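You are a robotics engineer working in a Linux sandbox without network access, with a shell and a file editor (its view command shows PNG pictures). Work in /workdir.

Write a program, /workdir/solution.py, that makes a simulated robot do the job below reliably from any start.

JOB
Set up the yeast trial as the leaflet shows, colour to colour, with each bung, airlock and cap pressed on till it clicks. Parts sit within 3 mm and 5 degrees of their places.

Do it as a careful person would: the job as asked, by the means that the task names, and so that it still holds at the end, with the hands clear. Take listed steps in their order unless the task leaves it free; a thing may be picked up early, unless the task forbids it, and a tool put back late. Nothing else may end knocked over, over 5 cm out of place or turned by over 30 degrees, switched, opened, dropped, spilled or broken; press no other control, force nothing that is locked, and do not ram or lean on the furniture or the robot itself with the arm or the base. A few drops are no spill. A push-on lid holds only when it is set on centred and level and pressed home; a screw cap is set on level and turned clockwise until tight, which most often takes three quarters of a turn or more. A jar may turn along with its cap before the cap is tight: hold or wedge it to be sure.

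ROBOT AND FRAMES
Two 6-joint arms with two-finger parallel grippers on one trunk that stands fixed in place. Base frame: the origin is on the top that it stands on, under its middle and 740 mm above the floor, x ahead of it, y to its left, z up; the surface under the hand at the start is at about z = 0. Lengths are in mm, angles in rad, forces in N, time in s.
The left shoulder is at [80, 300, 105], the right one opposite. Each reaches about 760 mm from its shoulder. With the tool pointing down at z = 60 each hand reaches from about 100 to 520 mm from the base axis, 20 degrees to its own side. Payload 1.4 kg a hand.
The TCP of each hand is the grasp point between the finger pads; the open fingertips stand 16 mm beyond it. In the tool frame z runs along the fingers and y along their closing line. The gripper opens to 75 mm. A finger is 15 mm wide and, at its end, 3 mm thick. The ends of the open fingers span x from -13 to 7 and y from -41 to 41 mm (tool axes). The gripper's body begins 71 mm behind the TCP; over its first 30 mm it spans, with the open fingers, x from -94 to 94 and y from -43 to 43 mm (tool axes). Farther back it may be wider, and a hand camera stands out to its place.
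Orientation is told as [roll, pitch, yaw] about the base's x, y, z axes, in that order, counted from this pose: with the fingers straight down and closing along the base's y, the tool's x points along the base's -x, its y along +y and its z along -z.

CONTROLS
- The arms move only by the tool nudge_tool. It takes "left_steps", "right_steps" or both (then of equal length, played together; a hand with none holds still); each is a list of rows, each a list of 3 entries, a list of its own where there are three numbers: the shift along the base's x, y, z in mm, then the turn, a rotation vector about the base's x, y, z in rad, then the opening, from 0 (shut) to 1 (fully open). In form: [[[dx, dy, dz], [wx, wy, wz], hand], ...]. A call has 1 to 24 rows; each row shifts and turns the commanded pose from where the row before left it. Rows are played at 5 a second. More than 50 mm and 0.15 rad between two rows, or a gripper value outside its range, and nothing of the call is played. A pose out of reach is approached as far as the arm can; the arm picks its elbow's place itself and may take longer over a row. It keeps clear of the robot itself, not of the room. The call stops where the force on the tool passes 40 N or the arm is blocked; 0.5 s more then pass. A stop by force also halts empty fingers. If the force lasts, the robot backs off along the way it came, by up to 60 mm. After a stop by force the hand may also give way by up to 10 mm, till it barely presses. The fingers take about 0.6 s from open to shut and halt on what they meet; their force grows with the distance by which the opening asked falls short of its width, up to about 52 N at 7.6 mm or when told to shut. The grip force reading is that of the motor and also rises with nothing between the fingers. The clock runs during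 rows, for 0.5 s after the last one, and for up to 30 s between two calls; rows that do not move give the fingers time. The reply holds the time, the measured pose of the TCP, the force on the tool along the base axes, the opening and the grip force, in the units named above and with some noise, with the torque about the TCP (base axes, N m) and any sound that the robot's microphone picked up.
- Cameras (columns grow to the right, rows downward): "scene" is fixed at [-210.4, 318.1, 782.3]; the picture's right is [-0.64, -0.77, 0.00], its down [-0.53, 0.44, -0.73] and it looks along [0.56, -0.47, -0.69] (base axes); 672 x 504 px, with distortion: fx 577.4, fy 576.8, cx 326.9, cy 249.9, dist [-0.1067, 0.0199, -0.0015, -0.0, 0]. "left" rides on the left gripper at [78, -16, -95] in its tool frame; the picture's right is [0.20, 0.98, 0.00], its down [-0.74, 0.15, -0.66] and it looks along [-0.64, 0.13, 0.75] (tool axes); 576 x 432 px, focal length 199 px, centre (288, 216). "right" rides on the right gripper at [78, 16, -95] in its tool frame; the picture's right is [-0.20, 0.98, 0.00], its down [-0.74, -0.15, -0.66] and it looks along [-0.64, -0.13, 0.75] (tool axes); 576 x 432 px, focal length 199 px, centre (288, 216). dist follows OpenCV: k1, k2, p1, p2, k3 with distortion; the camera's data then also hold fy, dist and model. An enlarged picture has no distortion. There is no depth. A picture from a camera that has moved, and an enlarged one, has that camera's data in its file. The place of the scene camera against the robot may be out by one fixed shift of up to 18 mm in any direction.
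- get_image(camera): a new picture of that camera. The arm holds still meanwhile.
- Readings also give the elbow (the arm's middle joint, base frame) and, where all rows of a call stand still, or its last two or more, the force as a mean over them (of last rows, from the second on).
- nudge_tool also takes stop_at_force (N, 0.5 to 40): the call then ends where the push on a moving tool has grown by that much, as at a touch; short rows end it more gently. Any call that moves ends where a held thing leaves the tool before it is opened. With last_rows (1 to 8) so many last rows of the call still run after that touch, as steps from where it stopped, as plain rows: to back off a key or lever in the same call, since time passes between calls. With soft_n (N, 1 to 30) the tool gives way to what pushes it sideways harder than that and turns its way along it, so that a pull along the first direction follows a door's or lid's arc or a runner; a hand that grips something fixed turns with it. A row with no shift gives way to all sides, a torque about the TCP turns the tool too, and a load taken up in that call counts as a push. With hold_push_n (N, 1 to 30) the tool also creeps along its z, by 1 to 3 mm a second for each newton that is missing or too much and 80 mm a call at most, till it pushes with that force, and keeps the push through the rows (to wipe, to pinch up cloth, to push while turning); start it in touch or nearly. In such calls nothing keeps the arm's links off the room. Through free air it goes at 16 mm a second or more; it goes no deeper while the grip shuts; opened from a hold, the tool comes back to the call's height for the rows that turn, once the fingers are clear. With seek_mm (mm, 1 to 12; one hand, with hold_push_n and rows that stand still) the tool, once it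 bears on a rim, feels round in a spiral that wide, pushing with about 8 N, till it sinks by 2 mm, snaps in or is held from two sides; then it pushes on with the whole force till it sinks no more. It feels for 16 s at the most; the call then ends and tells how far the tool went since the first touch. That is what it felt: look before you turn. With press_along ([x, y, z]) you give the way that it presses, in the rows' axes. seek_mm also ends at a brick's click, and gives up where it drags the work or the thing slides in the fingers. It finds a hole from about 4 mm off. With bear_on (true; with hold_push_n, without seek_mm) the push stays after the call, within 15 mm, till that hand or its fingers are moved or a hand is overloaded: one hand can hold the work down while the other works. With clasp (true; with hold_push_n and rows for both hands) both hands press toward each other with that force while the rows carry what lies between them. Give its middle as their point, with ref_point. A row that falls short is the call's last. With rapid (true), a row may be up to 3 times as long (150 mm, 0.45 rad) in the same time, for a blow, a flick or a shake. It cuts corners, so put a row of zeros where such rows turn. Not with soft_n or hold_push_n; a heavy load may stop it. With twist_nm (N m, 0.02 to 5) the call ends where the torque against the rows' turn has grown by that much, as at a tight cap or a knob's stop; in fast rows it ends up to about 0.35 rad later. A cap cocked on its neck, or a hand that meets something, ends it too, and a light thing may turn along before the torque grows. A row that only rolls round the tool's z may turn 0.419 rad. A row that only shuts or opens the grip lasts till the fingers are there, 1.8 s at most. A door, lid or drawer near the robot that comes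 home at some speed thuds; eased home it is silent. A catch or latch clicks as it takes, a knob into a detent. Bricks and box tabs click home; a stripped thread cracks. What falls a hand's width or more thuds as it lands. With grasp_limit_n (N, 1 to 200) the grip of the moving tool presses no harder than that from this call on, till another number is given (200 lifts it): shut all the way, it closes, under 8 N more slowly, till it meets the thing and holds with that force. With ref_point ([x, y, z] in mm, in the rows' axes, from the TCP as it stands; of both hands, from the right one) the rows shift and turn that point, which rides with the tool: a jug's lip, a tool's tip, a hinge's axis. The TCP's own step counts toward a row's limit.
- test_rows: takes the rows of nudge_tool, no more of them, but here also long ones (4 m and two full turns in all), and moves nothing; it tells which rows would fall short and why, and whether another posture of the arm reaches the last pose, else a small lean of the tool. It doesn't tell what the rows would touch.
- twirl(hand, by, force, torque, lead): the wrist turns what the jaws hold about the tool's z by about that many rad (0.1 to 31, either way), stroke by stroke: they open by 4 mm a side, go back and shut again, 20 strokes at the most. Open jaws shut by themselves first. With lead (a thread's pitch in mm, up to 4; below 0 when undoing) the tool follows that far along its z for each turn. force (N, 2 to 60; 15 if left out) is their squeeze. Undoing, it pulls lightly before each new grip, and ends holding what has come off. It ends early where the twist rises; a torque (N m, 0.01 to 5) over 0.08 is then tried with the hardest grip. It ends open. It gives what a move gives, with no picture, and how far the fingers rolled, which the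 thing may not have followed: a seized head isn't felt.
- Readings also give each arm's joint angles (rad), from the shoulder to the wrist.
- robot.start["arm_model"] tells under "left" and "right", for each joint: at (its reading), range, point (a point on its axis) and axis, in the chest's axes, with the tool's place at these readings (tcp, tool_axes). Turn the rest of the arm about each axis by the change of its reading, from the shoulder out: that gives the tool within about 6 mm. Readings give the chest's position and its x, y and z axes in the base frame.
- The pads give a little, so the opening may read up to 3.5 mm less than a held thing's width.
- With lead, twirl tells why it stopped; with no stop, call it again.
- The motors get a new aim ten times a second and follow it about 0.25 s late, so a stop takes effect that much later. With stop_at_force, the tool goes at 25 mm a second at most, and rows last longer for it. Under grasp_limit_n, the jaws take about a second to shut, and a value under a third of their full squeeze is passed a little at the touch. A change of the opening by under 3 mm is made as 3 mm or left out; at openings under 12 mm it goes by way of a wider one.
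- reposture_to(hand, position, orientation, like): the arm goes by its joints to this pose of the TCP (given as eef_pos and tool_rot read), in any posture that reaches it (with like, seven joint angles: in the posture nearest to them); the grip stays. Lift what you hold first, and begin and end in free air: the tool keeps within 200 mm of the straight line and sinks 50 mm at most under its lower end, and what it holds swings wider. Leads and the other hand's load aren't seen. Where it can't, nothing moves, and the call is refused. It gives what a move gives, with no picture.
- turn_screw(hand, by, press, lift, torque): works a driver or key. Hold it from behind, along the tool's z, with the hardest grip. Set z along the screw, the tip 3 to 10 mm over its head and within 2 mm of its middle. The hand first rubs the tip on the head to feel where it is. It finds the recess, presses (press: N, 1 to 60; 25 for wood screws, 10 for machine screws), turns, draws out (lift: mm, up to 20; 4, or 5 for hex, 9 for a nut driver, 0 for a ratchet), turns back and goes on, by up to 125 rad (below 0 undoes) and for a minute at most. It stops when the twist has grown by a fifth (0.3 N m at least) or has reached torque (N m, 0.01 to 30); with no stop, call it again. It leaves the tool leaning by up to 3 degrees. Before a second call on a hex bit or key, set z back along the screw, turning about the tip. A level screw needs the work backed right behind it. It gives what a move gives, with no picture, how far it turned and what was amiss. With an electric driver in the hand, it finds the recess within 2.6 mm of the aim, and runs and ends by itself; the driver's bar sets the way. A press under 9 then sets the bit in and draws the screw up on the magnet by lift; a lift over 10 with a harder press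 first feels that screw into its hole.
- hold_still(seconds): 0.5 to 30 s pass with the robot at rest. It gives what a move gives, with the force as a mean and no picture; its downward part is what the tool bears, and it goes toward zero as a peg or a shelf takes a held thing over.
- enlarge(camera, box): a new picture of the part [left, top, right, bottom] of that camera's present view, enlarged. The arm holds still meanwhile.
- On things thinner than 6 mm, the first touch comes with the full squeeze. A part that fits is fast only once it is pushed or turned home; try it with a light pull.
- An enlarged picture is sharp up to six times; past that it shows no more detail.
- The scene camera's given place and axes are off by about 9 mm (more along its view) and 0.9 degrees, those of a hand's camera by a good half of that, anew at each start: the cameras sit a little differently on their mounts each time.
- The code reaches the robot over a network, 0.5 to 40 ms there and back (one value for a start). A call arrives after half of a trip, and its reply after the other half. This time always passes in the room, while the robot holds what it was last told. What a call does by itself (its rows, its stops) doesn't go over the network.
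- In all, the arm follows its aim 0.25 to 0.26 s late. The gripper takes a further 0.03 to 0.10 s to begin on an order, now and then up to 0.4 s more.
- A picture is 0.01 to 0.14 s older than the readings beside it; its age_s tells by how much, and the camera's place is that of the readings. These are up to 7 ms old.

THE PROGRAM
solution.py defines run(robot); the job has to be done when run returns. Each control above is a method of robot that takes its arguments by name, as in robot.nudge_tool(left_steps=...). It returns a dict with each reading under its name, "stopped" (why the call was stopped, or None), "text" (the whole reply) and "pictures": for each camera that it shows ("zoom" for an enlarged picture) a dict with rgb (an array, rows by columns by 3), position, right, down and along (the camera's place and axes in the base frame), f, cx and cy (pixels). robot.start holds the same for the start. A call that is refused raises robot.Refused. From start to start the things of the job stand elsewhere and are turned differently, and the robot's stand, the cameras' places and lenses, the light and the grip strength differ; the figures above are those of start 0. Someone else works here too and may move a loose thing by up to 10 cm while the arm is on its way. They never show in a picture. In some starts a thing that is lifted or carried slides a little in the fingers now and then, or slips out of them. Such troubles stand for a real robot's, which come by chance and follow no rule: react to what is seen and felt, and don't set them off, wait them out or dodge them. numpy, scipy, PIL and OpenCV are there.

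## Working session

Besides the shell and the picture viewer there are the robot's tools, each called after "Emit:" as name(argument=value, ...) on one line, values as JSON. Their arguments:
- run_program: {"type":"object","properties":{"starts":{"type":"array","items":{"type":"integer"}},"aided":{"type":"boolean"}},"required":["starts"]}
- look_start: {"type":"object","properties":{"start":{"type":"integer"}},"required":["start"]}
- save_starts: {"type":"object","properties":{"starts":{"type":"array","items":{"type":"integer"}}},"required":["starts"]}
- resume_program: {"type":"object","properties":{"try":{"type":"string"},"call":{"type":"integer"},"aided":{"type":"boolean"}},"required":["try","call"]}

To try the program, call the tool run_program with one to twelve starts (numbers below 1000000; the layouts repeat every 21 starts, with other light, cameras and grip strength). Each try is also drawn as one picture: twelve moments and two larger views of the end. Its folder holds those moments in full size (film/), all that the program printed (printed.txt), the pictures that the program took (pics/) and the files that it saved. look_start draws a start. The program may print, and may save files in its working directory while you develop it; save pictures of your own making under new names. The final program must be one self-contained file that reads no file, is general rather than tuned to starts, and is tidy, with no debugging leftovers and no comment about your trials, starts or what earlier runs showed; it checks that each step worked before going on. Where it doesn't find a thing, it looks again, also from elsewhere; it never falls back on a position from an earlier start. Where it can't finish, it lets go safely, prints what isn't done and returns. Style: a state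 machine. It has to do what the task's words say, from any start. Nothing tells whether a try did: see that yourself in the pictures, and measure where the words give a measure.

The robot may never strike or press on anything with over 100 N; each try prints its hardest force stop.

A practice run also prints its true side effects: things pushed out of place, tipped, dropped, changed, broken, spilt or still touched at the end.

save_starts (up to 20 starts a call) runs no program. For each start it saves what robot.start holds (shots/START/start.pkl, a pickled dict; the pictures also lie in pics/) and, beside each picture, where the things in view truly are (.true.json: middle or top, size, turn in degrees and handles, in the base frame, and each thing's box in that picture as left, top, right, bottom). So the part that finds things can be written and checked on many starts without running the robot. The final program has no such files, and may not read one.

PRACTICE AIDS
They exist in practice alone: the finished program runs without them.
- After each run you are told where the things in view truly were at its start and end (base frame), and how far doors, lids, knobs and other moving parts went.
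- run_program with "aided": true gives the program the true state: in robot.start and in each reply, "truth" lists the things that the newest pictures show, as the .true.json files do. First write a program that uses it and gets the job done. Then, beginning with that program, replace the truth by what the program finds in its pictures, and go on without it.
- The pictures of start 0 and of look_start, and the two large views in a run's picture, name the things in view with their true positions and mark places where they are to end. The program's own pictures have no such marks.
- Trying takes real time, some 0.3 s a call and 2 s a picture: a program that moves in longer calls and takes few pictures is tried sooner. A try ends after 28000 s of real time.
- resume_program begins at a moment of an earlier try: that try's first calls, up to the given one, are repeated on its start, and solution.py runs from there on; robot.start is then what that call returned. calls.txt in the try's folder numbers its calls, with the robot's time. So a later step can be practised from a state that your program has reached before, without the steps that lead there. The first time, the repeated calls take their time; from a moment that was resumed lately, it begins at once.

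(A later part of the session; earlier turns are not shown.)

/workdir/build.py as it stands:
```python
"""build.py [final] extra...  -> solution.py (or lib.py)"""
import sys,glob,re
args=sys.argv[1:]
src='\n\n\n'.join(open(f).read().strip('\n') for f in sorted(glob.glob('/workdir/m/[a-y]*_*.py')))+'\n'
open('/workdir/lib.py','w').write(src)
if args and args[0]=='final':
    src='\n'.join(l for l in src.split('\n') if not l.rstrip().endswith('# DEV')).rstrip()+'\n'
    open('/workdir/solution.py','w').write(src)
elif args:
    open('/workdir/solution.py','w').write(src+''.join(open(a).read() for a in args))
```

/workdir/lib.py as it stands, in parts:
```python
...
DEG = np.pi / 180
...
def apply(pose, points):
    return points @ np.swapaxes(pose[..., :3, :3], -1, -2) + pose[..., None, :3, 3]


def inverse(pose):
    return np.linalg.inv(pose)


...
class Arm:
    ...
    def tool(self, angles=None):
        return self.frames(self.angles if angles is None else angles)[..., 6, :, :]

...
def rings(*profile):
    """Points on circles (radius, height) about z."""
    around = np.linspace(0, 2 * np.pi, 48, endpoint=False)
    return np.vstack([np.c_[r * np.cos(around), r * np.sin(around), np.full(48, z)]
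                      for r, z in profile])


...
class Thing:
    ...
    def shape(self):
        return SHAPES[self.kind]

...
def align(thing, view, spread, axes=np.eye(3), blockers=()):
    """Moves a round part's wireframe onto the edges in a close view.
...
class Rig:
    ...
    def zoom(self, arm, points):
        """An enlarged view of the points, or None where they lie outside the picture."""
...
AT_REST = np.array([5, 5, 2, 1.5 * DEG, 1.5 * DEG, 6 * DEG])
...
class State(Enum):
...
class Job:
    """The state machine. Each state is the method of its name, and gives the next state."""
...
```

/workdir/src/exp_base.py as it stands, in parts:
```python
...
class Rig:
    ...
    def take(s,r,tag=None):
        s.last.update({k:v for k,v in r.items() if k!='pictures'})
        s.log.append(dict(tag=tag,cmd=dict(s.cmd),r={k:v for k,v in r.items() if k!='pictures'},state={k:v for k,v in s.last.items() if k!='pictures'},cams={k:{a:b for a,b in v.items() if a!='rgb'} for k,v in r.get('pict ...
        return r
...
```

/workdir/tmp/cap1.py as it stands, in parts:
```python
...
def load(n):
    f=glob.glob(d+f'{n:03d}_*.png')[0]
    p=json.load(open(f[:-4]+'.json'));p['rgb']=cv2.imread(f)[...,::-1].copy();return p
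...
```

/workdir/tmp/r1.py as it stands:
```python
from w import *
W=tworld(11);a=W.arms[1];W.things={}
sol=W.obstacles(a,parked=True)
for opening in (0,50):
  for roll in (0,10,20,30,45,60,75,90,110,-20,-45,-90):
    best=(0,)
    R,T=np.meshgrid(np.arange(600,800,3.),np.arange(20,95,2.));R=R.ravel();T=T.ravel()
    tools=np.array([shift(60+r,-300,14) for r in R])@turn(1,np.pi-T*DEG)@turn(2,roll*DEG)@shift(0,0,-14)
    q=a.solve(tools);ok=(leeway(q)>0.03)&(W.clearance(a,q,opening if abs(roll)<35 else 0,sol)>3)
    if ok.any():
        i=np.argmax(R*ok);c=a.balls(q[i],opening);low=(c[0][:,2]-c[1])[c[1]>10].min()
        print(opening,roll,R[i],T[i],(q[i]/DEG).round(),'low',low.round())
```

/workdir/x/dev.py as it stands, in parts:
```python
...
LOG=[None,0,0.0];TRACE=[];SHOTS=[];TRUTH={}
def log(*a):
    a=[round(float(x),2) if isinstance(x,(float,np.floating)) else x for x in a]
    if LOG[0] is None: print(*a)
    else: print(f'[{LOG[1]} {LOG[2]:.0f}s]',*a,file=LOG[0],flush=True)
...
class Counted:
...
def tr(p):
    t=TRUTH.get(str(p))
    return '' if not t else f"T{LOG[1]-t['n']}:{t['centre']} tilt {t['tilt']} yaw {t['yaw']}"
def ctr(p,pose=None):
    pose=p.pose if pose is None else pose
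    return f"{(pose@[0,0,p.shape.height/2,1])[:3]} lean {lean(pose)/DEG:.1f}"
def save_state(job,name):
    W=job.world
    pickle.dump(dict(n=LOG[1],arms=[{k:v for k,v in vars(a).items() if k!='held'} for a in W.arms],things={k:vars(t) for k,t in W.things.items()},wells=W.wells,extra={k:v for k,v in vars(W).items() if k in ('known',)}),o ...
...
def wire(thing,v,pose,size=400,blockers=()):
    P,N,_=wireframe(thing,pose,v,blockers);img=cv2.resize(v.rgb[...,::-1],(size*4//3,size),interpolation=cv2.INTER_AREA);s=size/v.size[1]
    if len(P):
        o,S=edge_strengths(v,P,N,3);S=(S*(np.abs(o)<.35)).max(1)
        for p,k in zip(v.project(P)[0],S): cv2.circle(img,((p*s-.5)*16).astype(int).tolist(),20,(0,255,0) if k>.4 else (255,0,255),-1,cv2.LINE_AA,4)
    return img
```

View /workdir/runs/060_start9458/film.png

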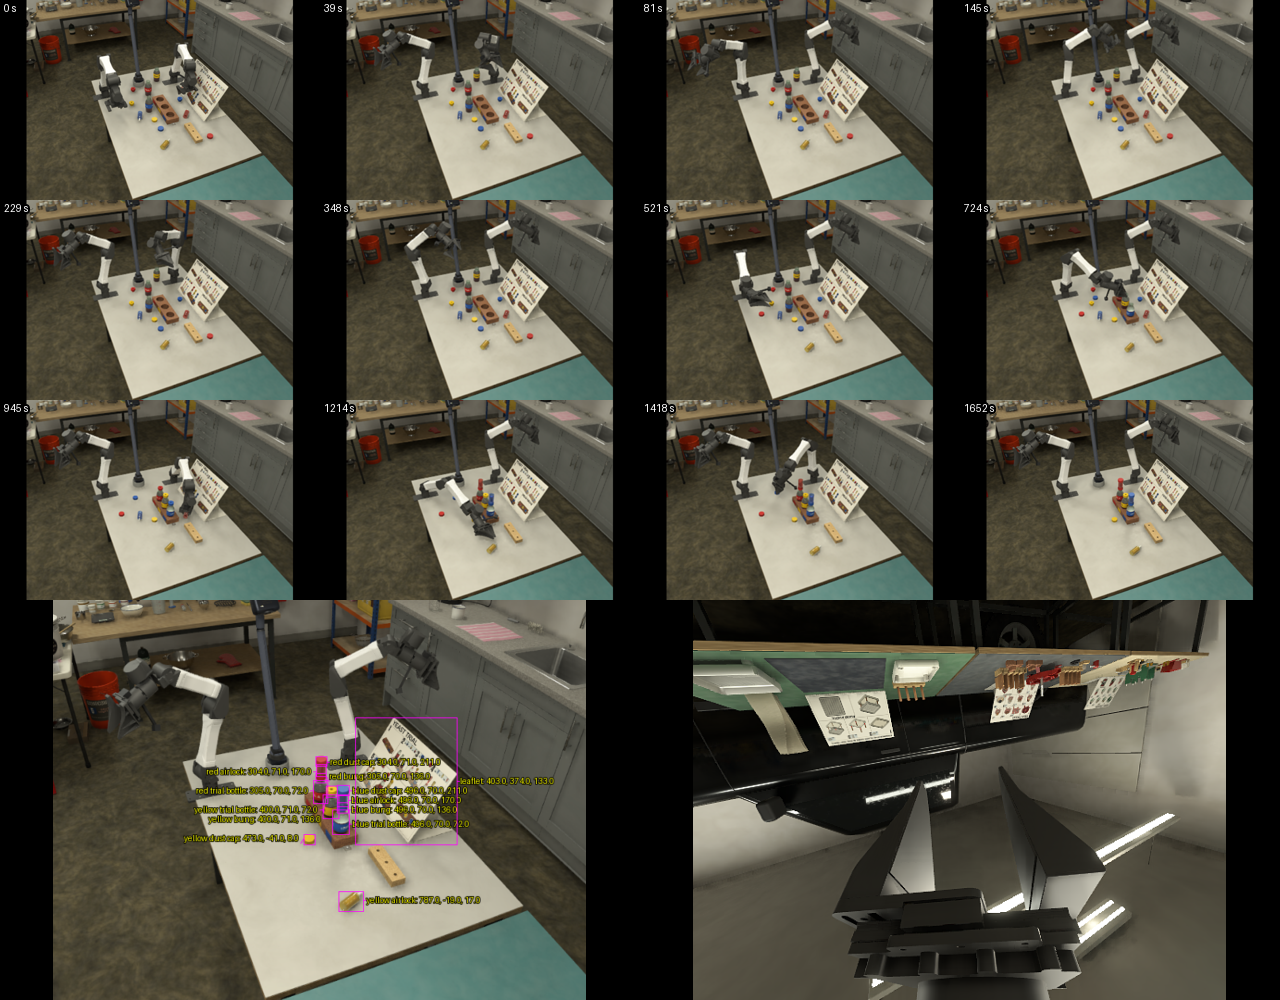

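View /workdir/tmp/mo.png

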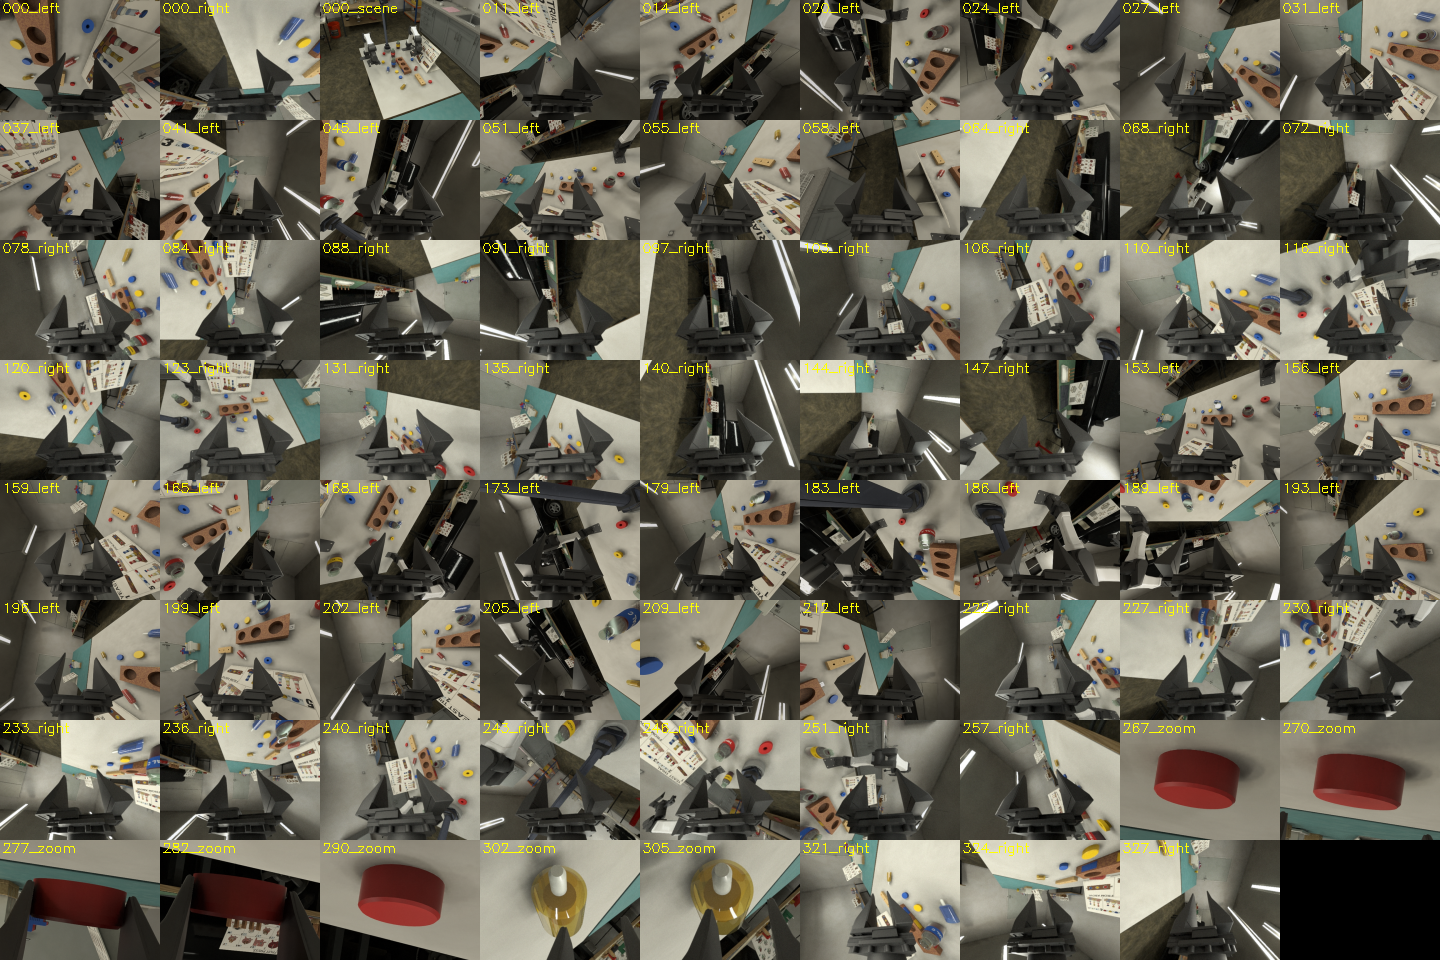

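View /workdir/tmp/a.png

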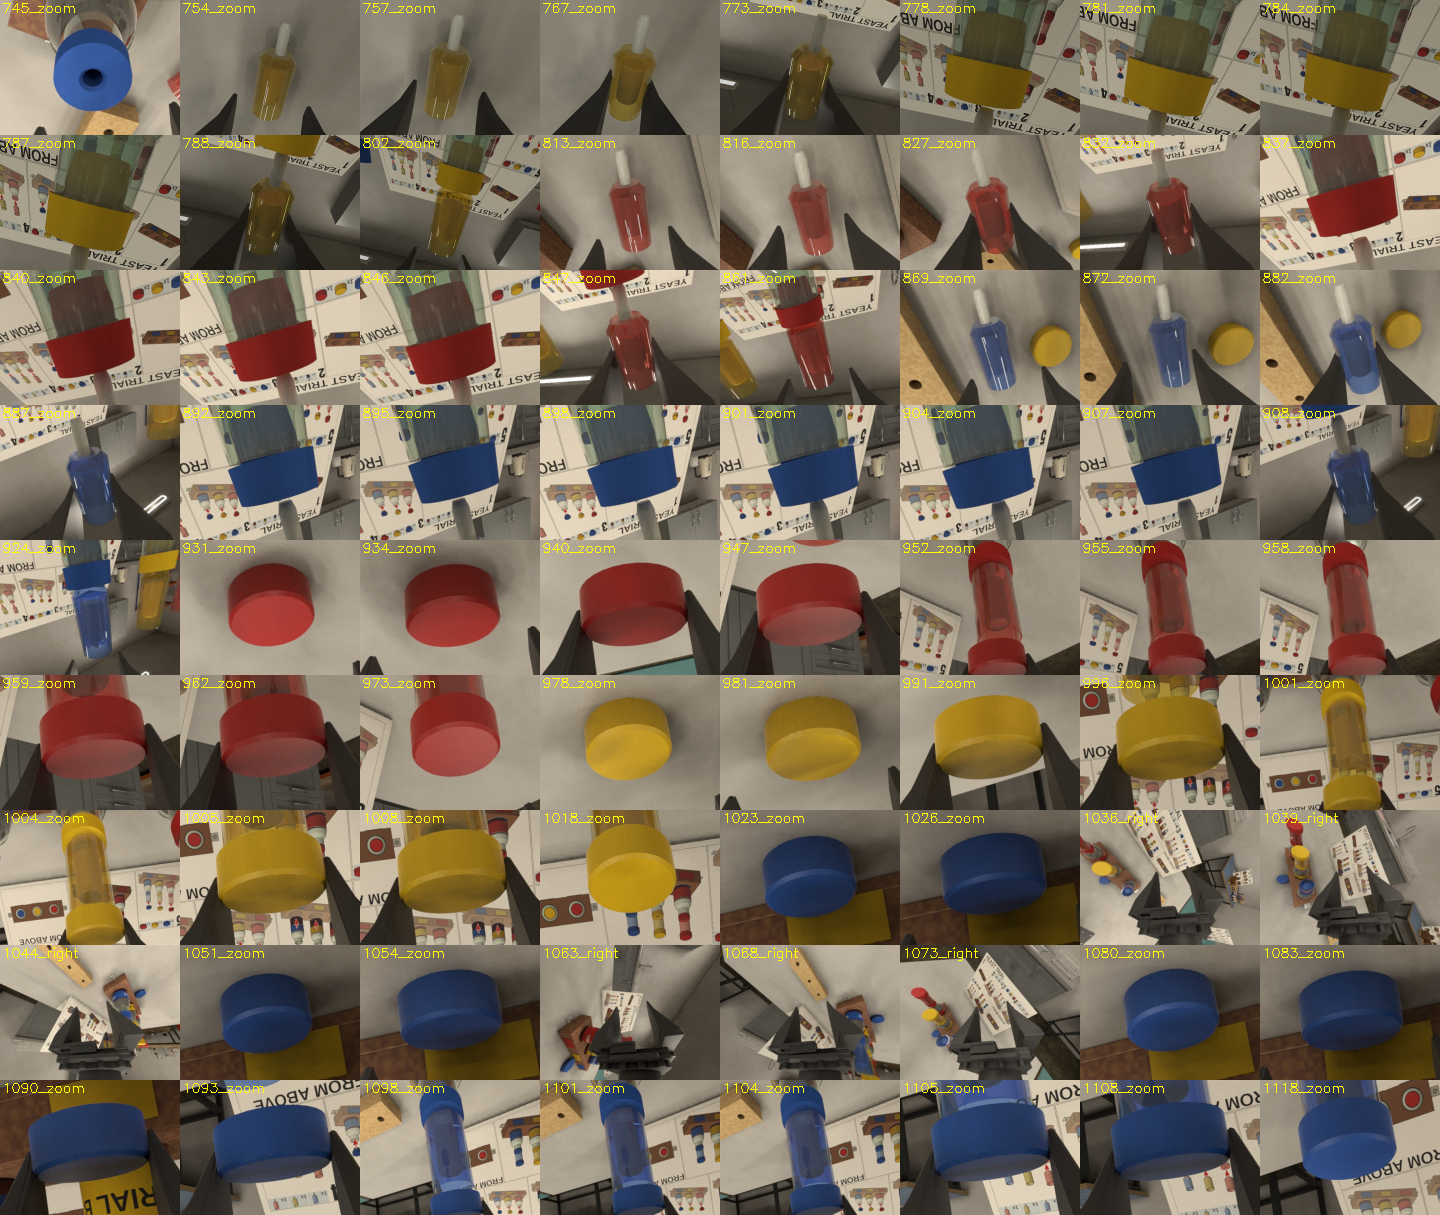

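```bash
cd /workdir && cat > tmp/sel.py <<'E'
import sys,glob,cv2,json,numpy as np
d=sys.argv[1];ims=[]
for f in sorted(glob.glob(f'/workdir/runs/{d}/pics/*zoom.png'),key=lambda f:int(f.split('/')[-1].split('_')[0])):
    p=json.load(open(f[:-4]+'.json'))
    if p['position'][0]>540 and p['position'][1]<120 and p['position'][2]<220:
        print(f.split('/')[-1],p['position'],p['along'])
        im=cv2.resize(cv2.imread(f),(360,270),interpolation=cv2.INTER_AREA);cv2.putText(im,f.split('/')[-1][:-4],(2,12),0,.45,(0,255,255),1);ims.append(im)
while len(ims)%4: ims.append(ims[0]*0)
cv2.imwrite('/workdir/tmp/mo.png',np.vstack([np.hstack(ims[i:i+4]) for i in range(0,len(ims),4)]))
E
./py tmp/sel.py 060_start9458; cat m/j_grasp.py | grep -v '# DEV'
```

```text
302_zoom.png [593.6, 73.1, 67.2] [0.6473, -0.7589, -0.0713]
305_zoom.png [609.9, 64.6, 49.9] [0.6238, -0.7783, -0.072]
777_zoom.png [615.3, 44.6, 108.4] [0.7399, -0.5184, -0.4287]
780_zoom.png [628.4, 45.5, 91.6] [0.729, -0.5326, -0.4298]
817_zoom.png [707.3, -149.9, 84.4] [0.083, 0.9756, -0.2035]
820_zoom.png [711.4, -129.2, 66.5] [0.1937, 0.9603, -0.2009]
835_zoom.png [625.9, 54.8, 99.0] [0.7451, -0.5483, -0.3797]
839_zoom.png [638.4, 51.0, 84.3] [0.7573, -0.5206, -0.3945]
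917_zoom.png [676.1, -40.5, 150.4] [0.5843, 0.4609, -0.6679]
920_zoom.png [675.3, -39.0, 131.1] [0.6234, 0.4274, -0.6547]

# ---------------------------------------------------------------- choosing grasps

SPIN = 6 * DEG
SPINS = turn(2, np.arange(60) * SPIN)
HOVER = 8.0                        # how far over its seat a part is first lined up
WIDE_GAP, NARROW_GAP = 22.0, 14.0  # how much wider than a part the fingers take and leave it
BITE = 3.6                         # how far the pads must overlap a part
DETOUR_COST = 6.0                  # of putting a part down on the way, to take it anew
DEAD_END_COST = 99.0               # of putting it where it cannot be seated from in one move


@dataclass
class Grasps:
    """Tool poses in a part's frame: before the fingers shut, and once they have turned it."""
    before: np.ndarray
    after: np.ndarray
    costs: np.ndarray
    width: float
    gap: float = WIDE_GAP

    def shut(self, costs):
        return replace(self, before=self.after, costs=costs)


def grasps(arm, part, grips, width, gap=WIDE_GAP, tilt_step=10, skews=(0,), cost=0.0):
    """The ways in which the hand fits round a part at these grips; the first grips cost least."""
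    choices = list(itertools.product(enumerate(grips), range(-180, 180, tilt_step), skews))
    before, after = (np.array([shift(0, 0, height) @ turn(0, share * skew * DEG)
                               @ turn(1, np.pi - tilt * DEG) @ shift(-x, 0, -z)
                               for (_, (height, x, z)), tilt, skew in choices]) for share in (1, 0))
    costs = np.array([cost + 0.6 * rank + abs(skew) / 12 for (rank, _), _, skew in choices])

    def room(poses, wider):
        hand = arm.hand_balls(width + wider)
        return gaps(apply(poses, hand[:, :3]), hand[:, 3], part.at(np.eye(4)).solids())

    fits = (room(before, gap) > 2) & (room(after, 2) > 0) & (room(after, -12) < -BITE)
    return Grasps(before[fits], after[fits], costs[fits], width, gap)


def firm_grasps(arm, part):
    return grasps(arm, part, part.shape.grips, part.shape.width)


def stretched_grasps(arm, part):
    """Sets of grasps that reach farther, and are only good for bringing a part nearer."""
    skews = (0, -12, 12, -24, 24) if part.kind == 'airlock' else (0,)
    return [grasps(arm, part, grips, width, NARROW_GAP + 2, 2, skews, 3 + 2 * rank)
            for rank, (width, *grips) in enumerate(part.shape.far_grips)]


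@dataclass
class Stance:
    """A pose of the tool at a part, and the direction in which the open hand leaves it."""
    cost: float
    arm: Arm
    tool: np.ndarray
    way: np.ndarray
    grasp: np.ndarray
    width: float
    opening: float


class Stances:
    """The ways in which an arm can 'take', 'leave' or 'seat' a part in one pose."""

    def __init__(self, world, arm, part, pose, role, choices):
        self.world, self.arm, self.role = world, arm, role
        self.part, self.pose, self.grasps = part, pose, choices
        self.opening = choices.width + (choices.gap if role == 'take' else NARROW_GAP)
        self.solids = world.obstacles(arm, [part], parked=True)
        useful = np.isfinite(choices.costs)
        self.tools = pose @ SPINS @ choices.before[:, None]
        angles, slant = np.full(self.tools.shape[:2] + (6,), np.nan), np.abs(self.tools[..., 2, 1])
        angles[useful] = arm.solve(self.tools[useful])
        valid = (leeway(angles) > 0.04) & (slant < 0.6 + 0.1 * world.daring)
        angles = angles[valid]
        room = world.clearance(arm, angles, self.opening, self.solids) + world.daring
        push = max(3, part.shape.force * (role == 'seat'))
        self.costs, self.ways = np.full(valid.shape, np.inf), {}
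        crowding = np.interp(room, (-1, 3, 6, 12, 25), (12, 3.3, 1.7, 0.8, 0.4), left=np.inf)
        self.costs[valid] = (crowding + 0.2 / leeway(angles) + 10 * slant[valid]
                             + length(yielding(angles, push) * (6, 6, 6, 6, 12, 12)))
        whims = world.random.uniform(0, min(world.setbacks[str(part)], 3), len(choices.costs))
        self.costs += (choices.costs + whims)[:, None]  # after a setback, other grasps get a turn
        if role == 'seat':
            ahead = [np.roll(np.isfinite(self.costs), k, 1)
                     for k in range(int(part.shape.twist / SPIN) + 1)]
            self.costs += 1.7 * SPIN * (~np.logical_and.accumulate(ahead)).sum(0)

    def elsewhere(self, pose, role):
        """The stances in another pose of the part, with the grasps that are of use in this one."""
        choices = self.grasps.shut(np.where(np.isfinite(self.costs.min(1)), 0, np.inf))
        return Stances(self.world, self.arm, self.part, pose, role, choices)

    def best(self, index):
        """The cheapest stance with one grasp that can also be reached and left, or None."""
        grasp = self.grasps.after[index]
        while np.isfinite(self.costs[index].min()):
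            key = (index, self.costs[index].argmin())
            if key not in self.ways:
                self.ways[key] = self.way(self.tools[key], grasp)
            if self.ways[key] is not None:
                return Stance(self.costs[key], self.arm, self.tools[key], self.ways[key], grasp,
                              self.grasps.width, self.opening)
            self.costs[key] = np.inf
        return None

    def cheapest(self):
        """The cheapest stance with any of the grasps, or None."""
        while np.isfinite(least := self.costs.min(initial=np.inf)):
            stance = self.best(self.costs.min(1).argmin())
            if stance and stance.cost <= least:
                return stance
        return None

    def way(self, tool, grasp):
        """The direction in which the hand comes and goes, or None where it has no room."""
        world, arm, part = self.world, self.arm, self.part
        seating = self.role == 'seat'
        if self.role != 'take':
            rise = np.linspace(0, part.shape.sinks * seating + HOVER + STROKE, 5)
            postures = arm.solve(np.array([shift(each * UP) @ tool for each in rise]))
            if leeway(postures).min() < 0.03:
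                return None
        if seating:
            room = world.clearance(arm, postures, self.opening, self.solids) + world.daring - 2
        else:
            room = world.way_out(arm, tool, self.grasps.width, self.solids, (part, grasp))[1]
        if room.min() < 1:
            return None
        solids = self.solids + part.at(self.pose).solids()
        way, room = world.way_out(arm, tool, self.opening, solids)
        return way if room.min() > 1 else None


# ---------------------------------------------------------------- planning moves

@dataclass
class Move:
    """A plan to take a part with one arm and to 'seat', 'refit' or 'leave' it at a goal."""
    cost: float
    part: Thing
    take: Stance
    goal: np.ndarray
    role: str


def cheapest(choices):
    return min(filter(None, choices), key=lambda choice: choice.cost, default=None)


def pair_up(take, leave):
    """The cheapest move that has the same grasp in both poses, or None."""
    while True:
        totals = take.costs.min(1) + leave.costs.min(1)
        index = totals.argmin()
        if np.isinf(totals[index]):
            return None
        start, end = take.best(index), leave.best(index)
        if start and end and start.cost + end.cost <= totals[index]:
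            return Move(totals[index], take.part, start, leave.pose, leave.role)


def roomy_spots(world, part):
    """Free spots on the table: between the arms, and then part of the way there from a far part."""
    solids = TRUNK + [each for thing in world.things.values() for each in thing.solids()
                      if all(thing is not arm.held for arm in world.arms)]
    spots = np.array(list(itertools.product(range(160, 701, 30), range(-450, 451, 30), [0.0])))
    room = gaps(spots[:, None] + 15 * UP, 0, solids)
    foot = min((arm.foot[:3, 3] for arm in world.arms), key=lambda foot: length(foot - part.middle))
    gain = length((part.middle - foot)[:2]) - length((spots - foot)[:, :2])
    between = (spots[:, 0] < 470) & (np.abs(spots[:, 1]) < 370)
    nearer = ~between & (gain > 50)
    for allowed, ideal, count in ((between, (300, 0, 0), 8), (nearer, part.middle, 4)):
        worth = np.minimum(room, 100) - 0.15 * length(spots - ideal)
        allowed = allowed & (room > 58)
        for _ in range(count):
            if allowed.any():
                spot = spots[allowed][worth[allowed].argmax()]
                allowed &= length(spots - spot) > 110
                yield spot


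def resting_places(world, part):
    """Poses on roomy spots: as the part should lie, and else as it does lie.

    A part that is upside down is turned over in two moves, so it should lie on its side.
    """
    lying = part.kind == 'airlock' or (part.kind != 'bottle' and lean(part.pose) > 135 * DEG)
    tilts = [lying * np.pi / 2]
    if abs(lean(part.pose) - tilts[0]) > 20 * DEG and not any(arm.held for arm in world.arms):
        tilts.append(lean(part.pose))
    for spot, tilt in itertools.product(roomy_spots(world, part), tilts):
        for yaw in range(0, 360, 30) if np.sin(tilt) > 0.2 else (0,):
            attitude = turn(2, yaw * DEG) @ turn(1, tilt)
            pose = shift(spot) @ attitude @ shift(0, 0, -part.shape.height / 2)
            yield shift(0, 0, -resting_height(part.shape, pose)) @ pose


def in_the_way(world, part):
    """The loose parts that lie where a part is to go."""
    seated = part.at(world.seat(part))
    return [other for other in world.parts()
            if not other.home and other is not part and seated.gap_to(other.solids()) < 2]


def firm_stances(world, part, pose, role):
    """For each arm, the stances with a firm grasp of a part in a pose."""
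    return [Stances(world, arm, part, pose, role, firm_grasps(arm, part)) for arm in world.arms]


def plan_seating(world, part):
    """The move that brings a part to its seat, or takes hold of it there if it is not yet home."""
    if in_the_way(world, part):
        return None
    seat = world.seat(part)
    role = 'take' if np.isinf(world.gap(part)) else 'seat'
    takes = firm_stances(world, part, part.pose, role)
    if role == 'take':
        return cheapest(pair_up(take, take.elsewhere(seat, 'seat')) for take in takes)
    stance = cheapest(take.cheapest() for take in takes)
    return stance and Move(0.0, part, stance, seat, 'refit')


def ways_to_take(world, part):
    """Sets of stances at a part; with stretched grasps where the firm ones are poor."""
    takes = firm_stances(world, part, part.pose, 'take')
    firm = cheapest(take.cheapest() for take in takes)
    if not firm or firm.cost > DETOUR_COST:
        takes += [Stances(world, arm, part, part.pose, 'take', choices)
                  for arm in world.arms for choices in stretched_grasps(arm, part)]
    return [take for take in takes if take.cheapest()]


def plan_detour(world, part):
    """A move to a resting place; if it can be, to one from which the part can later be seated."""
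    takes, later, moves = ways_to_take(world, part), world.foreseen(part), []
    seats = firm_stances(later, part, later.seat(part), 'seat')
    for pose in resting_places(world, part):
        first = cheapest(pair_up(take, take.elsewhere(pose, 'leave')) for take in takes)
        if first:
            second = cheapest(pair_up(seat.elsewhere(pose, 'take'), seat) for seat in seats)
            rest = second.cost if second else DEAD_END_COST
            moves.append(replace(first, cost=DETOUR_COST + first.cost / 2 + rest))
        if sum(move.cost < DEAD_END_COST for move in moves) >= (8 if lean(pose) > DEG else 2):
            break
    return cheapest(moves)


def plan_vacating(world, part):
    """A detour for a part that lies in another one's seat."""
    return cheapest(plan_detour(world, other) for other in in_the_way(world, part))


def plan_clearing(world, part):
    """A detour for a neighbour that keeps the hand from a part."""
    others = [other for other in world.parts() if other is not part and not other.home]
    for other in sorted(others, key=lambda other: length(other.middle - part.middle))[:4]:
        cleared = copy(world)
        cleared.things = {name: thing for name, thing in world.things.items() if thing is not other}
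        if plan_detour(cleared, part) and (move := plan_detour(world, other)):
            return move
    return None


def plan_ahead(world, part):
    """A move that helps a part which would be hard to seat from where it is when its turn comes."""
    later = world.foreseen(part)
    direct = plan_seating(later, part)
    if in_the_way(later, part) or (direct and direct.cost < 2 * DETOUR_COST):
        return None
    move = cheapest([direct, plan_detour(world, part)]) or plan_clearing(world, part)
    return None if move is direct else move
```

View /workdir/tmp/mo.png

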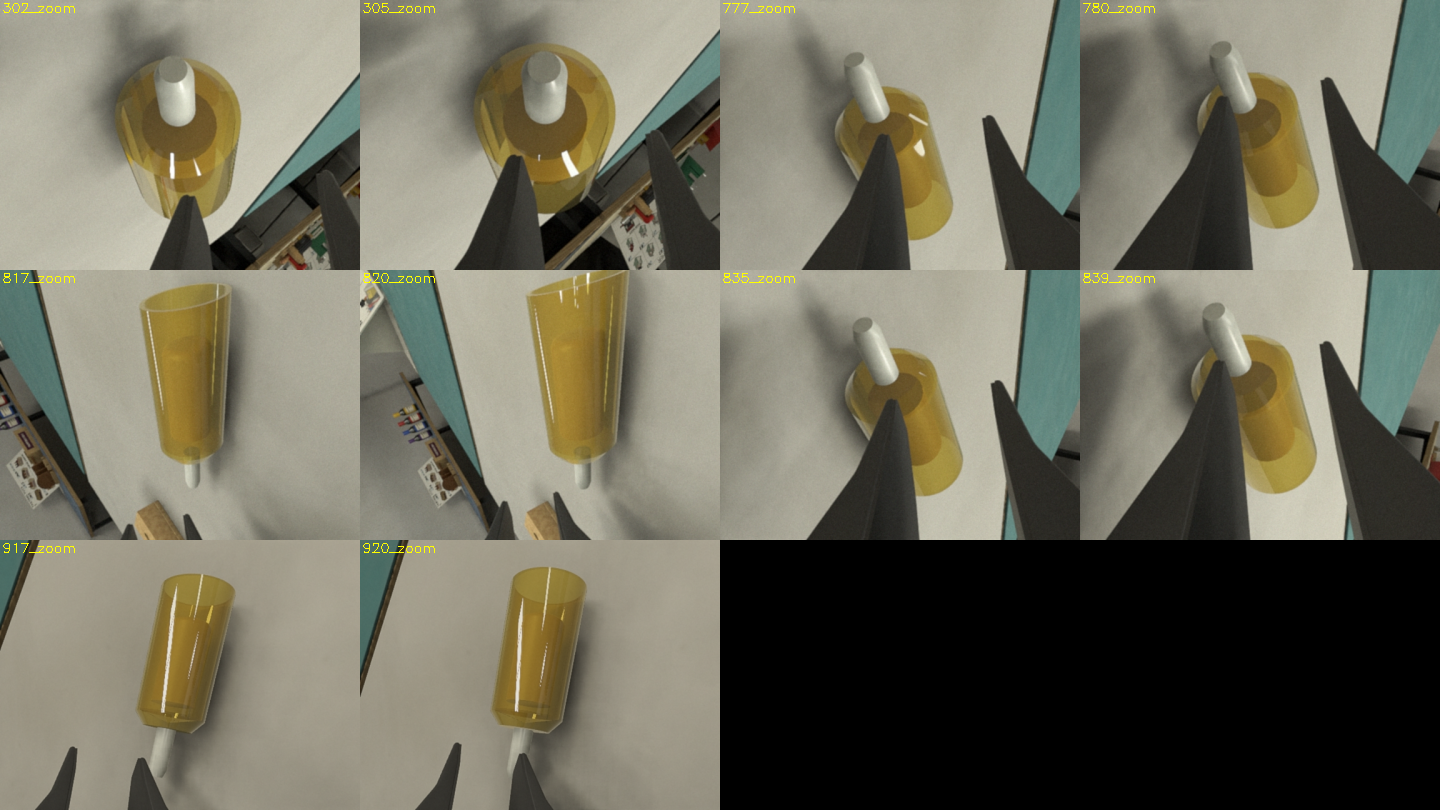

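```bash
cd /workdir && cat x/dev.py x/r1.py; sed -n '/def glide/,$p' m/h_robot.py; grep -n 'def grip' -A22 m/k_job.py; sed -n '283,312p' runs/060_start9458/calls.txt | tr '\n' ';'
```

```text
import pickle,time,os,traceback
np.set_printoptions(precision=1,suppress=True,linewidth=220)
LOG=[None,0,0.0];TRACE=[];SHOTS=[];TRUTH={}
def log(*a):
    a=[round(float(x),2) if isinstance(x,(float,np.floating)) else x for x in a]
    if LOG[0] is None: print(*a)
    else: print(f'[{LOG[1]} {LOG[2]:.0f}s]',*a,file=LOG[0],flush=True)
def trace(g,arm,r):
    LOG[2]=r['time_s']
    TRACE.append(dict(n=LOG[1],arm=arm.name,aim=arm.aim,reading=arm.reading,f=arm.force,m=r[arm.name+'_moment'],w=arm.width,gf=r[arm.name+'_gripper_force'],t=r['time_s'],held=str(arm.held)))
def raw(v):
    R=v.reported
    return dict(arm=v.arm.name,pic=dict(png=cv2.imencode('.png',v.rgb)[1],f=v.focal,cx=v.centre[0],cy=v.centre[1],position=R[:3,3],right=R[:3,0],down=R[:3,1],along=R[:3,2]),heading=v.backlash/DRAG,reading=v.reading,width=v.opening,other=v.other[1:])
def cooked(r,arms):
    a=arms[r['arm']=='right'];o=arms[r['arm']=='left'];a.reading,a.width=r['reading'],r['width'];a.angles=a.motor_angles(a.reading)
    a.heading=r.get('heading',np.zeros(6));v=View(a,dict(r['pic'],rgb=cv2.imdecode(r['pic']['png'],1)));v.other=(o,*r['other']);return v
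def crop(thing,v,size=300,pose=None,tint=True,reach=3):
    pose=thing.pose if pose is None else pose
    P,N=outline(thing,pose,v)
    if len(P)==0: return np.zeros((size,size,3),'u1')
    px,dep=v.project(P);q=np.clip(px,0,v.size);c=(q.min(0)+q.max(0))/2;h=np.ptp(q,axis=0).max()*.7+4;s=size/2/h
    M=np.array([[s,0,size/2-(c[0]-.5)*s],[0,s,size/2-(c[1]-.5)*s]]);img=cv2.warpAffine(v.rgb[...,::-1],M,(size,size),flags=cv2.INTER_CUBIC)
    if tint: m=cv2.warpAffine(v.tinted(thing.colour)*255,M,(size,size))>127;img[cv2.morphologyEx(m.astype('u1'),cv2.MORPH_GRADIENT,np.ones((2,2)))>0]=(255,255,0)
    off=find_edges(v,thing.colour,px,N,max(1.5,reach*v.focal/dep.mean()));seen=v.shows(P,past_hand=thing is not v.arm.held)
    for p,n,o,k in zip(px,N,off,seen):
        cv2.circle(img,((p-c)*s+size/2).astype(int).tolist(),1,(0,255,0) if k else (0,90,0),-1)
        if o==o and k: cv2.circle(img,((p+n*o-c)*s+size/2).astype(int).tolist(),1,(255,0,255),-1)
    return img
def shot(tag,thing,v,pose,score,blockers=()):
    if v is None: return
    os.makedirs('fits',exist_ok=True)
    im=cv2.resize(crop(thing,v,300,pose,tint=False),(340,255)) if thing.kind=='rack' else wire(thing,v,pose,255,blockers)
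    cv2.putText(im,f'{LOG[1]} {thing} {score:.2f}',(2,12),0,.45,(255,255,255),1);cv2.imwrite(f'fits/{LOG[1]:04d}_{tag}_{thing.kind}.jpg',im)
    h=v.arm.held
    pickle.dump(dict(tag=tag,kind=thing.kind,colour=thing.colour,prior=thing.pose,pose=pose,score=score,blockers=list(blockers),held=thing is h,load=h and (h.kind,h.colour,h.pose),views=[raw(v)],truth=dict(TRUTH)),open(f'fits/{LOG[1]:04d}_{tag}_{thing.kind}.pkl','wb'))
class Counted:
    def __init__(s,robot): s.r=robot;s.start=robot.start;s.Refused=robot.Refused
    def __getattr__(s,n):
        def f(**k):
            LOG[1]+=1;r=getattr(s.r,n)(**k)
            for l in r['text'].split('\n'):
                if any(w in l.lower() for w in ('click','thud','sound','heard','crack')): log('SOUND',l[:200])
            T=r.get('truth')
            if T:
                for t in (T['things'] if isinstance(T,dict) else T): TRUTH[t['name'].replace('trial ','').replace('dust ','')]=dict(t,n=LOG[1])
            return r
        return f
def tr(p):
    t=TRUTH.get(str(p))
    return '' if not t else f"T{LOG[1]-t['n']}:{t['centre']} tilt {t['tilt']} yaw {t['yaw']}"
def ctr(p,pose=None):
    pose=p.pose if pose is None else pose
    return f"{(pose@[0,0,p.shape.height/2,1])[:3]} lean {lean(pose)/DEG:.1f}"
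def save_state(job,name):
    W=job.world
    pickle.dump(dict(n=LOG[1],arms=[{k:v for k,v in vars(a).items() if k!='held'} for a in W.arms],things={k:vars(t) for k,t in W.things.items()},wells=W.wells,extra={k:v for k,v in vars(W).items() if k in ('known',)}),open(name,'wb'))
def load_world(name):
    d=pickle.load(open(name,'rb'));arms=[]
    for v in d['arms']:
        a=Arm.__new__(Arm);a.heading=np.zeros(6);a.push=0.0;a.barred=[];vars(a).update(v,held=None);arms.append(a)
    W=World(arms);W.things={k:Thing(**v) for k,v in d['things'].items()};W.wells=d['wells']
    if abs(list(W.wells.values())[0][1,3])+abs(list(W.wells.values())[1][1,3])>1e-6: W.wells={k:shift(round((inverse(W.things['cork rack'].pose)@w)[0,3]),0,WELL_FLOOR) for k,w in W.wells.items()}
    W.doubt=0;LOG[1]=d['n']
    return W
def resumed(robot,name):
    W=load_world(name);pics={h:dict(position=[0,0,0],right=[1,0,0],down=[0,1,0],along=[0,0,1]) for h in ('left','right')}
    r=Counted(robot);n=LOG[1];r.start=dict(r.hold_still(seconds=.5),pictures=pics);job=Job(r);job.world=job.rig.world=W;job.rig.arms=W.arms
    for a in W.arms: a.update(r.start)
    job.survey=lambda:State.CHOOSE
    return job
def wire(thing,v,pose,size=400,blockers=()):
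    P,N,_=wireframe(thing,pose,v,blockers);img=cv2.resize(v.rgb[...,::-1],(size*4//3,size),interpolation=cv2.INTER_AREA);s=size/v.size[1]
    if len(P):
        o,S=edge_strengths(v,P,N,3);S=(S*(np.abs(o)<.35)).max(1)
        for p,k in zip(v.project(P)[0],S): cv2.circle(img,((p*s-.5)*16).astype(int).tolist(),20,(0,255,0) if k>.4 else (255,0,255),-1,cv2.LINE_AA,4)
    return img


def run(robot):
    LOG[0]=open('log.txt','w');opts=open('/workdir/resume.txt').read().split() if robot.start['time_s']>0 else []
    job=resumed(robot,opts[0]) if opts else Job(Counted(robot))
    if len(opts)>1:
        choose=job.choose
        def limited():
            s=choose()
            return State.DONE if s is State.APPROACH and job.part.kind not in opts[1:] else s
        job.choose=limited
    try: job.run()
    except Exception: log(traceback.format_exc());print(traceback.format_exc()[-600:])
    pickle.dump(TRACE,open('trace.pkl','wb'))
    print('home',sum(p.home for p in job.world.parts()),'snaps',job.rig.snaps,'troubles',job.tries['troubles'],'calls',LOG[1],'t',LOG[2])
    def glide(self, arm, tool, step=10.0, **options):
        """Moves the tool straight to a true pose, by this many millimetres a row."""
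        start = arm.tool()
        change = difference(start, tool)
        count = int(max(length(change[:3]) / step, length(change[3:]) / (0.008 * step))) + 1
        poses = np.array([moved(start, change * (k + 1) / count) for k in range(count)])
        return self.follow(arm, arm.solve(poses), **options)

    def creep(self, arm, step):
        """Goes on from the end of a stroke, at its pace."""
        return self.glide(arm, shift(step) @ arm.tool(), STROKE_PACE, lag=arm.lag())

    def stroke(self, arm, goal, way=UP, gain=1.0):
        """Backs off along a way, and brings the tool or its load to a true pose at a steady pace.

        Friction ends all such strokes alike, so each makes good what the one before it missed.
        """
        grasp = arm.grasp if arm.held else np.eye(4)
        start = arm.tool() @ inverse(grasp)
        step = difference(start, goal)
        step[3:] *= length(step[3:]) > 1.2 * DEG
        back = np.r_[STROKE / 2, STROKE:-1:-STROKE_PACE]
        postures = arm.solve(np.array([shift(each * way) for each in back])
                             @ moved(start, gain * step) @ grasp)
        postures[:, 0] -= 4 * BACKLASH[0] * back / STROKE
        if not self.follow(arm, postures, arm.lag()):
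            raise Trouble(f'the {arm.name} hand met something')

    def bear(self, arm, tool, push, lag):
        """Pushes down with this force from a true pose, or from where the tool is if that is lower.

        No other call comes between two pushes, since only the reply to a move tells of sounds.
        """
        arm.push = push
        tool = shift(min(0, arm.tool()[2, 3] - tool[2, 3]) * UP) @ tool
        return self.follow(arm, arm.solve(tool[None]), lag, ask=False)

    def settle(self, arm, tool, way=UP, within=1.5):
        """Brings the empty hand to a true pose, unless something holds the arm up."""
        free = self.glide(arm, tool, 5)
        if not free or (arm.force[2] > 4.5 and difference(arm.tool(), tool)[2] < -5.5):
            arm.barred.append(arm.solve(tool))
            raise Trouble(f'the {arm.name} arm met something')
        first = difference(arm.tool(), tool); tries = 0  # DEV
        for gain in (1, 1, 0.5):
            if length(difference(arm.tool(), tool)[:3]) > within + 2 * (arm.angles[2] < STRAIGHT):
                self.stroke(arm, tool, way, gain)
                tries += 1  # DEV
        log('   settle', first[:3], first[3:] / DEG, tries, difference(arm.tool(), tool) / [1, 1, 1, DEG, DEG, DEG])  # DEV

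    def set_fingers(self, arm, opening, **options):
        arm.opening = min(opening, OPEN)
        self.nudge(arm, np.zeros((1, 6)), **options)

    def parked(self, arm):
        return np.abs(arm.angles - arm.rest).max() < 0.1

    def park(self, arm):
        if not self.parked(arm):
            self.travel(arm, arm.rest)

    def look(self, arm):
        picture = self.call('get_image', camera=arm.name)['pictures'][arm.name]
        return View(arm, picture, self.world.other(arm))

    def tour(self, arm, targets, count, distance, facing=UP):
        """Views of the targets from as many of this number of postures as the arm gets to."""
        views = []
        self.park(self.world.other(arm))
        for posture in self.world.viewpoints(arm, targets, count, distance, facing):
            with suppress(Trouble):
                self.travel(arm, posture)
                views.append(self.look(arm))
        return views

    def zoom(self, arm, points):
        """An enlarged view of the points, or None where they lie outside the picture."""
        lens = View(arm, WIDE)
        pixels = lens.project(points[lens.shows(points, past_hand=False)])[0]
        if len(pixels) < len(points) / 2:
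            return None
        low, high = pixels.min(0), pixels.max(0)
        half = lens.size / 2 * np.clip(((high - low + 24) / lens.size).max() * 1.1, 1 / 6, 0.9)
        middle = np.clip((low + high) / 2, half, lens.size - half)
        box = np.r_[middle - half, middle + half].round().astype(int).tolist()
        picture = self.call('enlarge', camera=arm.name, box=box)['pictures']['zoom']
        return View(arm, picture, self.world.other(arm))

263:    def grip(self):
264-        rig, arm, part, take = self.rig, self.arm, self.part, self.move.take
265-        rig.settle(arm, take.tool, take.way)
266-        rig.set_fingers(arm, 0, grasp_limit_n=part.shape.squeeze)
267-        log('   grip', arm.width, rig.reply[arm.name + '_gripper_force'], arm.force)  # DEV
268-        if not self.holding():
269-            raise Trouble(f'the fingers missed the {part}')
270-        arm.held, arm.grasp = part, take.grasp @ inverse(take.tool) @ arm.tool()
271-        part.pose = arm.tool() @ inverse(arm.grasp)
272-        self.entered = self.world.at_seat(part)
273-        if not self.entered:
274-            return State.LIFT
275-        self.aim()
276-        again = self.move.role == 'refit' and self.tries[f'refit {part}'] % 3
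277-        return State.ENGAGE if again and self.misalignment() < 3 else State.LOOSEN
278-
279-    def lift(self):
280-        if not self.withdraw():
281-            raise Trouble(f'the {self.part} did not come away')
282-        self.check_grasp(may_flip=self.part.kind == 'airlock')
283-        return State.CARRY
284-
285-    def loosen(self):
283 502.7 s nudge_tool;284 502.7 s get_image;285 502.8 s test_rows;286 506.5 s nudge_tool;287 506.5 s get_image;288 506.5 s test_rows;289 510.9 s nudge_tool;290 510.9 s get_image;291 520.8 s test_rows;292 525.3 s nudge_tool;293 525.3 s test_rows;294 526.0 s nudge_tool;295 526.1 s enlarge;296 527.6 s test_rows;297 528.7 s nudge_tool;298 528.7 s enlarge;299 529.4 s test_rows;300 531.1 s nudge_tool;301 531.1 s test_rows;302 533.6 s nudge_tool;303 536.2 s nudge_tool;304 536.2 s test_rows;305 537.7 s nudge_tool;306 537.7 s enlarge;307 538.9 s test_rows;308 544.3 s nudge_tool;309 544.3 s test_rows;310 548.5 s nudge_tool;311 548.5 s enlarge;312 549.2 s test_rows;
```

```bash
cd /workdir && cat > x/r2.py <<'E'


def run(robot):
    LOG[0]=open('log.txt','w');job=Job(Counted(robot));rig=job.rig;count=Counter()
    set_fingers,choose=rig.set_fingers,job.choose
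    def peek(tag):
        arm,part=job.arm,job.part
        v=rig.zoom(arm,apply(part.pose,rings(*sum(part.shape.profile,[]))))
        if v:
            pose,e=align(part,v,AT_REST);tool=arm.tool()
            cv2.imwrite(f'peek_{LOG[1]:04d}_{tag}.png',wire(part,v,pose,432))
            log('PEEK',tag,part,'edges',e,'stem point in tool: planned',(inverse(job.move.take.grasp)@[0,0,10,1])[:3],'believed',(inverse(tool)@part.pose@[0,0,10,1])[:3],'seen',(inverse(tool)@pose@[0,0,10,1])[:3],'axis',(inverse(tool)@pose)[:3,2]*10,'width',arm.width,'force',arm.force,'angles',arm.angles/DEG,'tool',tool[:3,3],ctr(part,pose),tr(part))
    def fingers(arm,opening,**k):
        watch=opening==0 and not arm.held and job.part.kind=='airlock'
        if watch: peek('before');count['grips']+=1
        set_fingers(arm,opening,**k)
        if watch: peek('after')
    rig.set_fingers=fingers
    def limited():
        if not count['saved']: save_state(job,'surveyed.pkl');count['saved']=1
        s=choose()
        return State.DONE if s is State.APPROACH and job.move.role!='leave' else s
    job.choose=limited
    try: job.run()
    except Exception: log(traceback.format_exc());print(traceback.format_exc()[-600:])
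    pickle.dump(TRACE,open('trace.pkl','wb'))
E
python3 build.py x/dev.py x/r2.py
```

```text
(no output)
```

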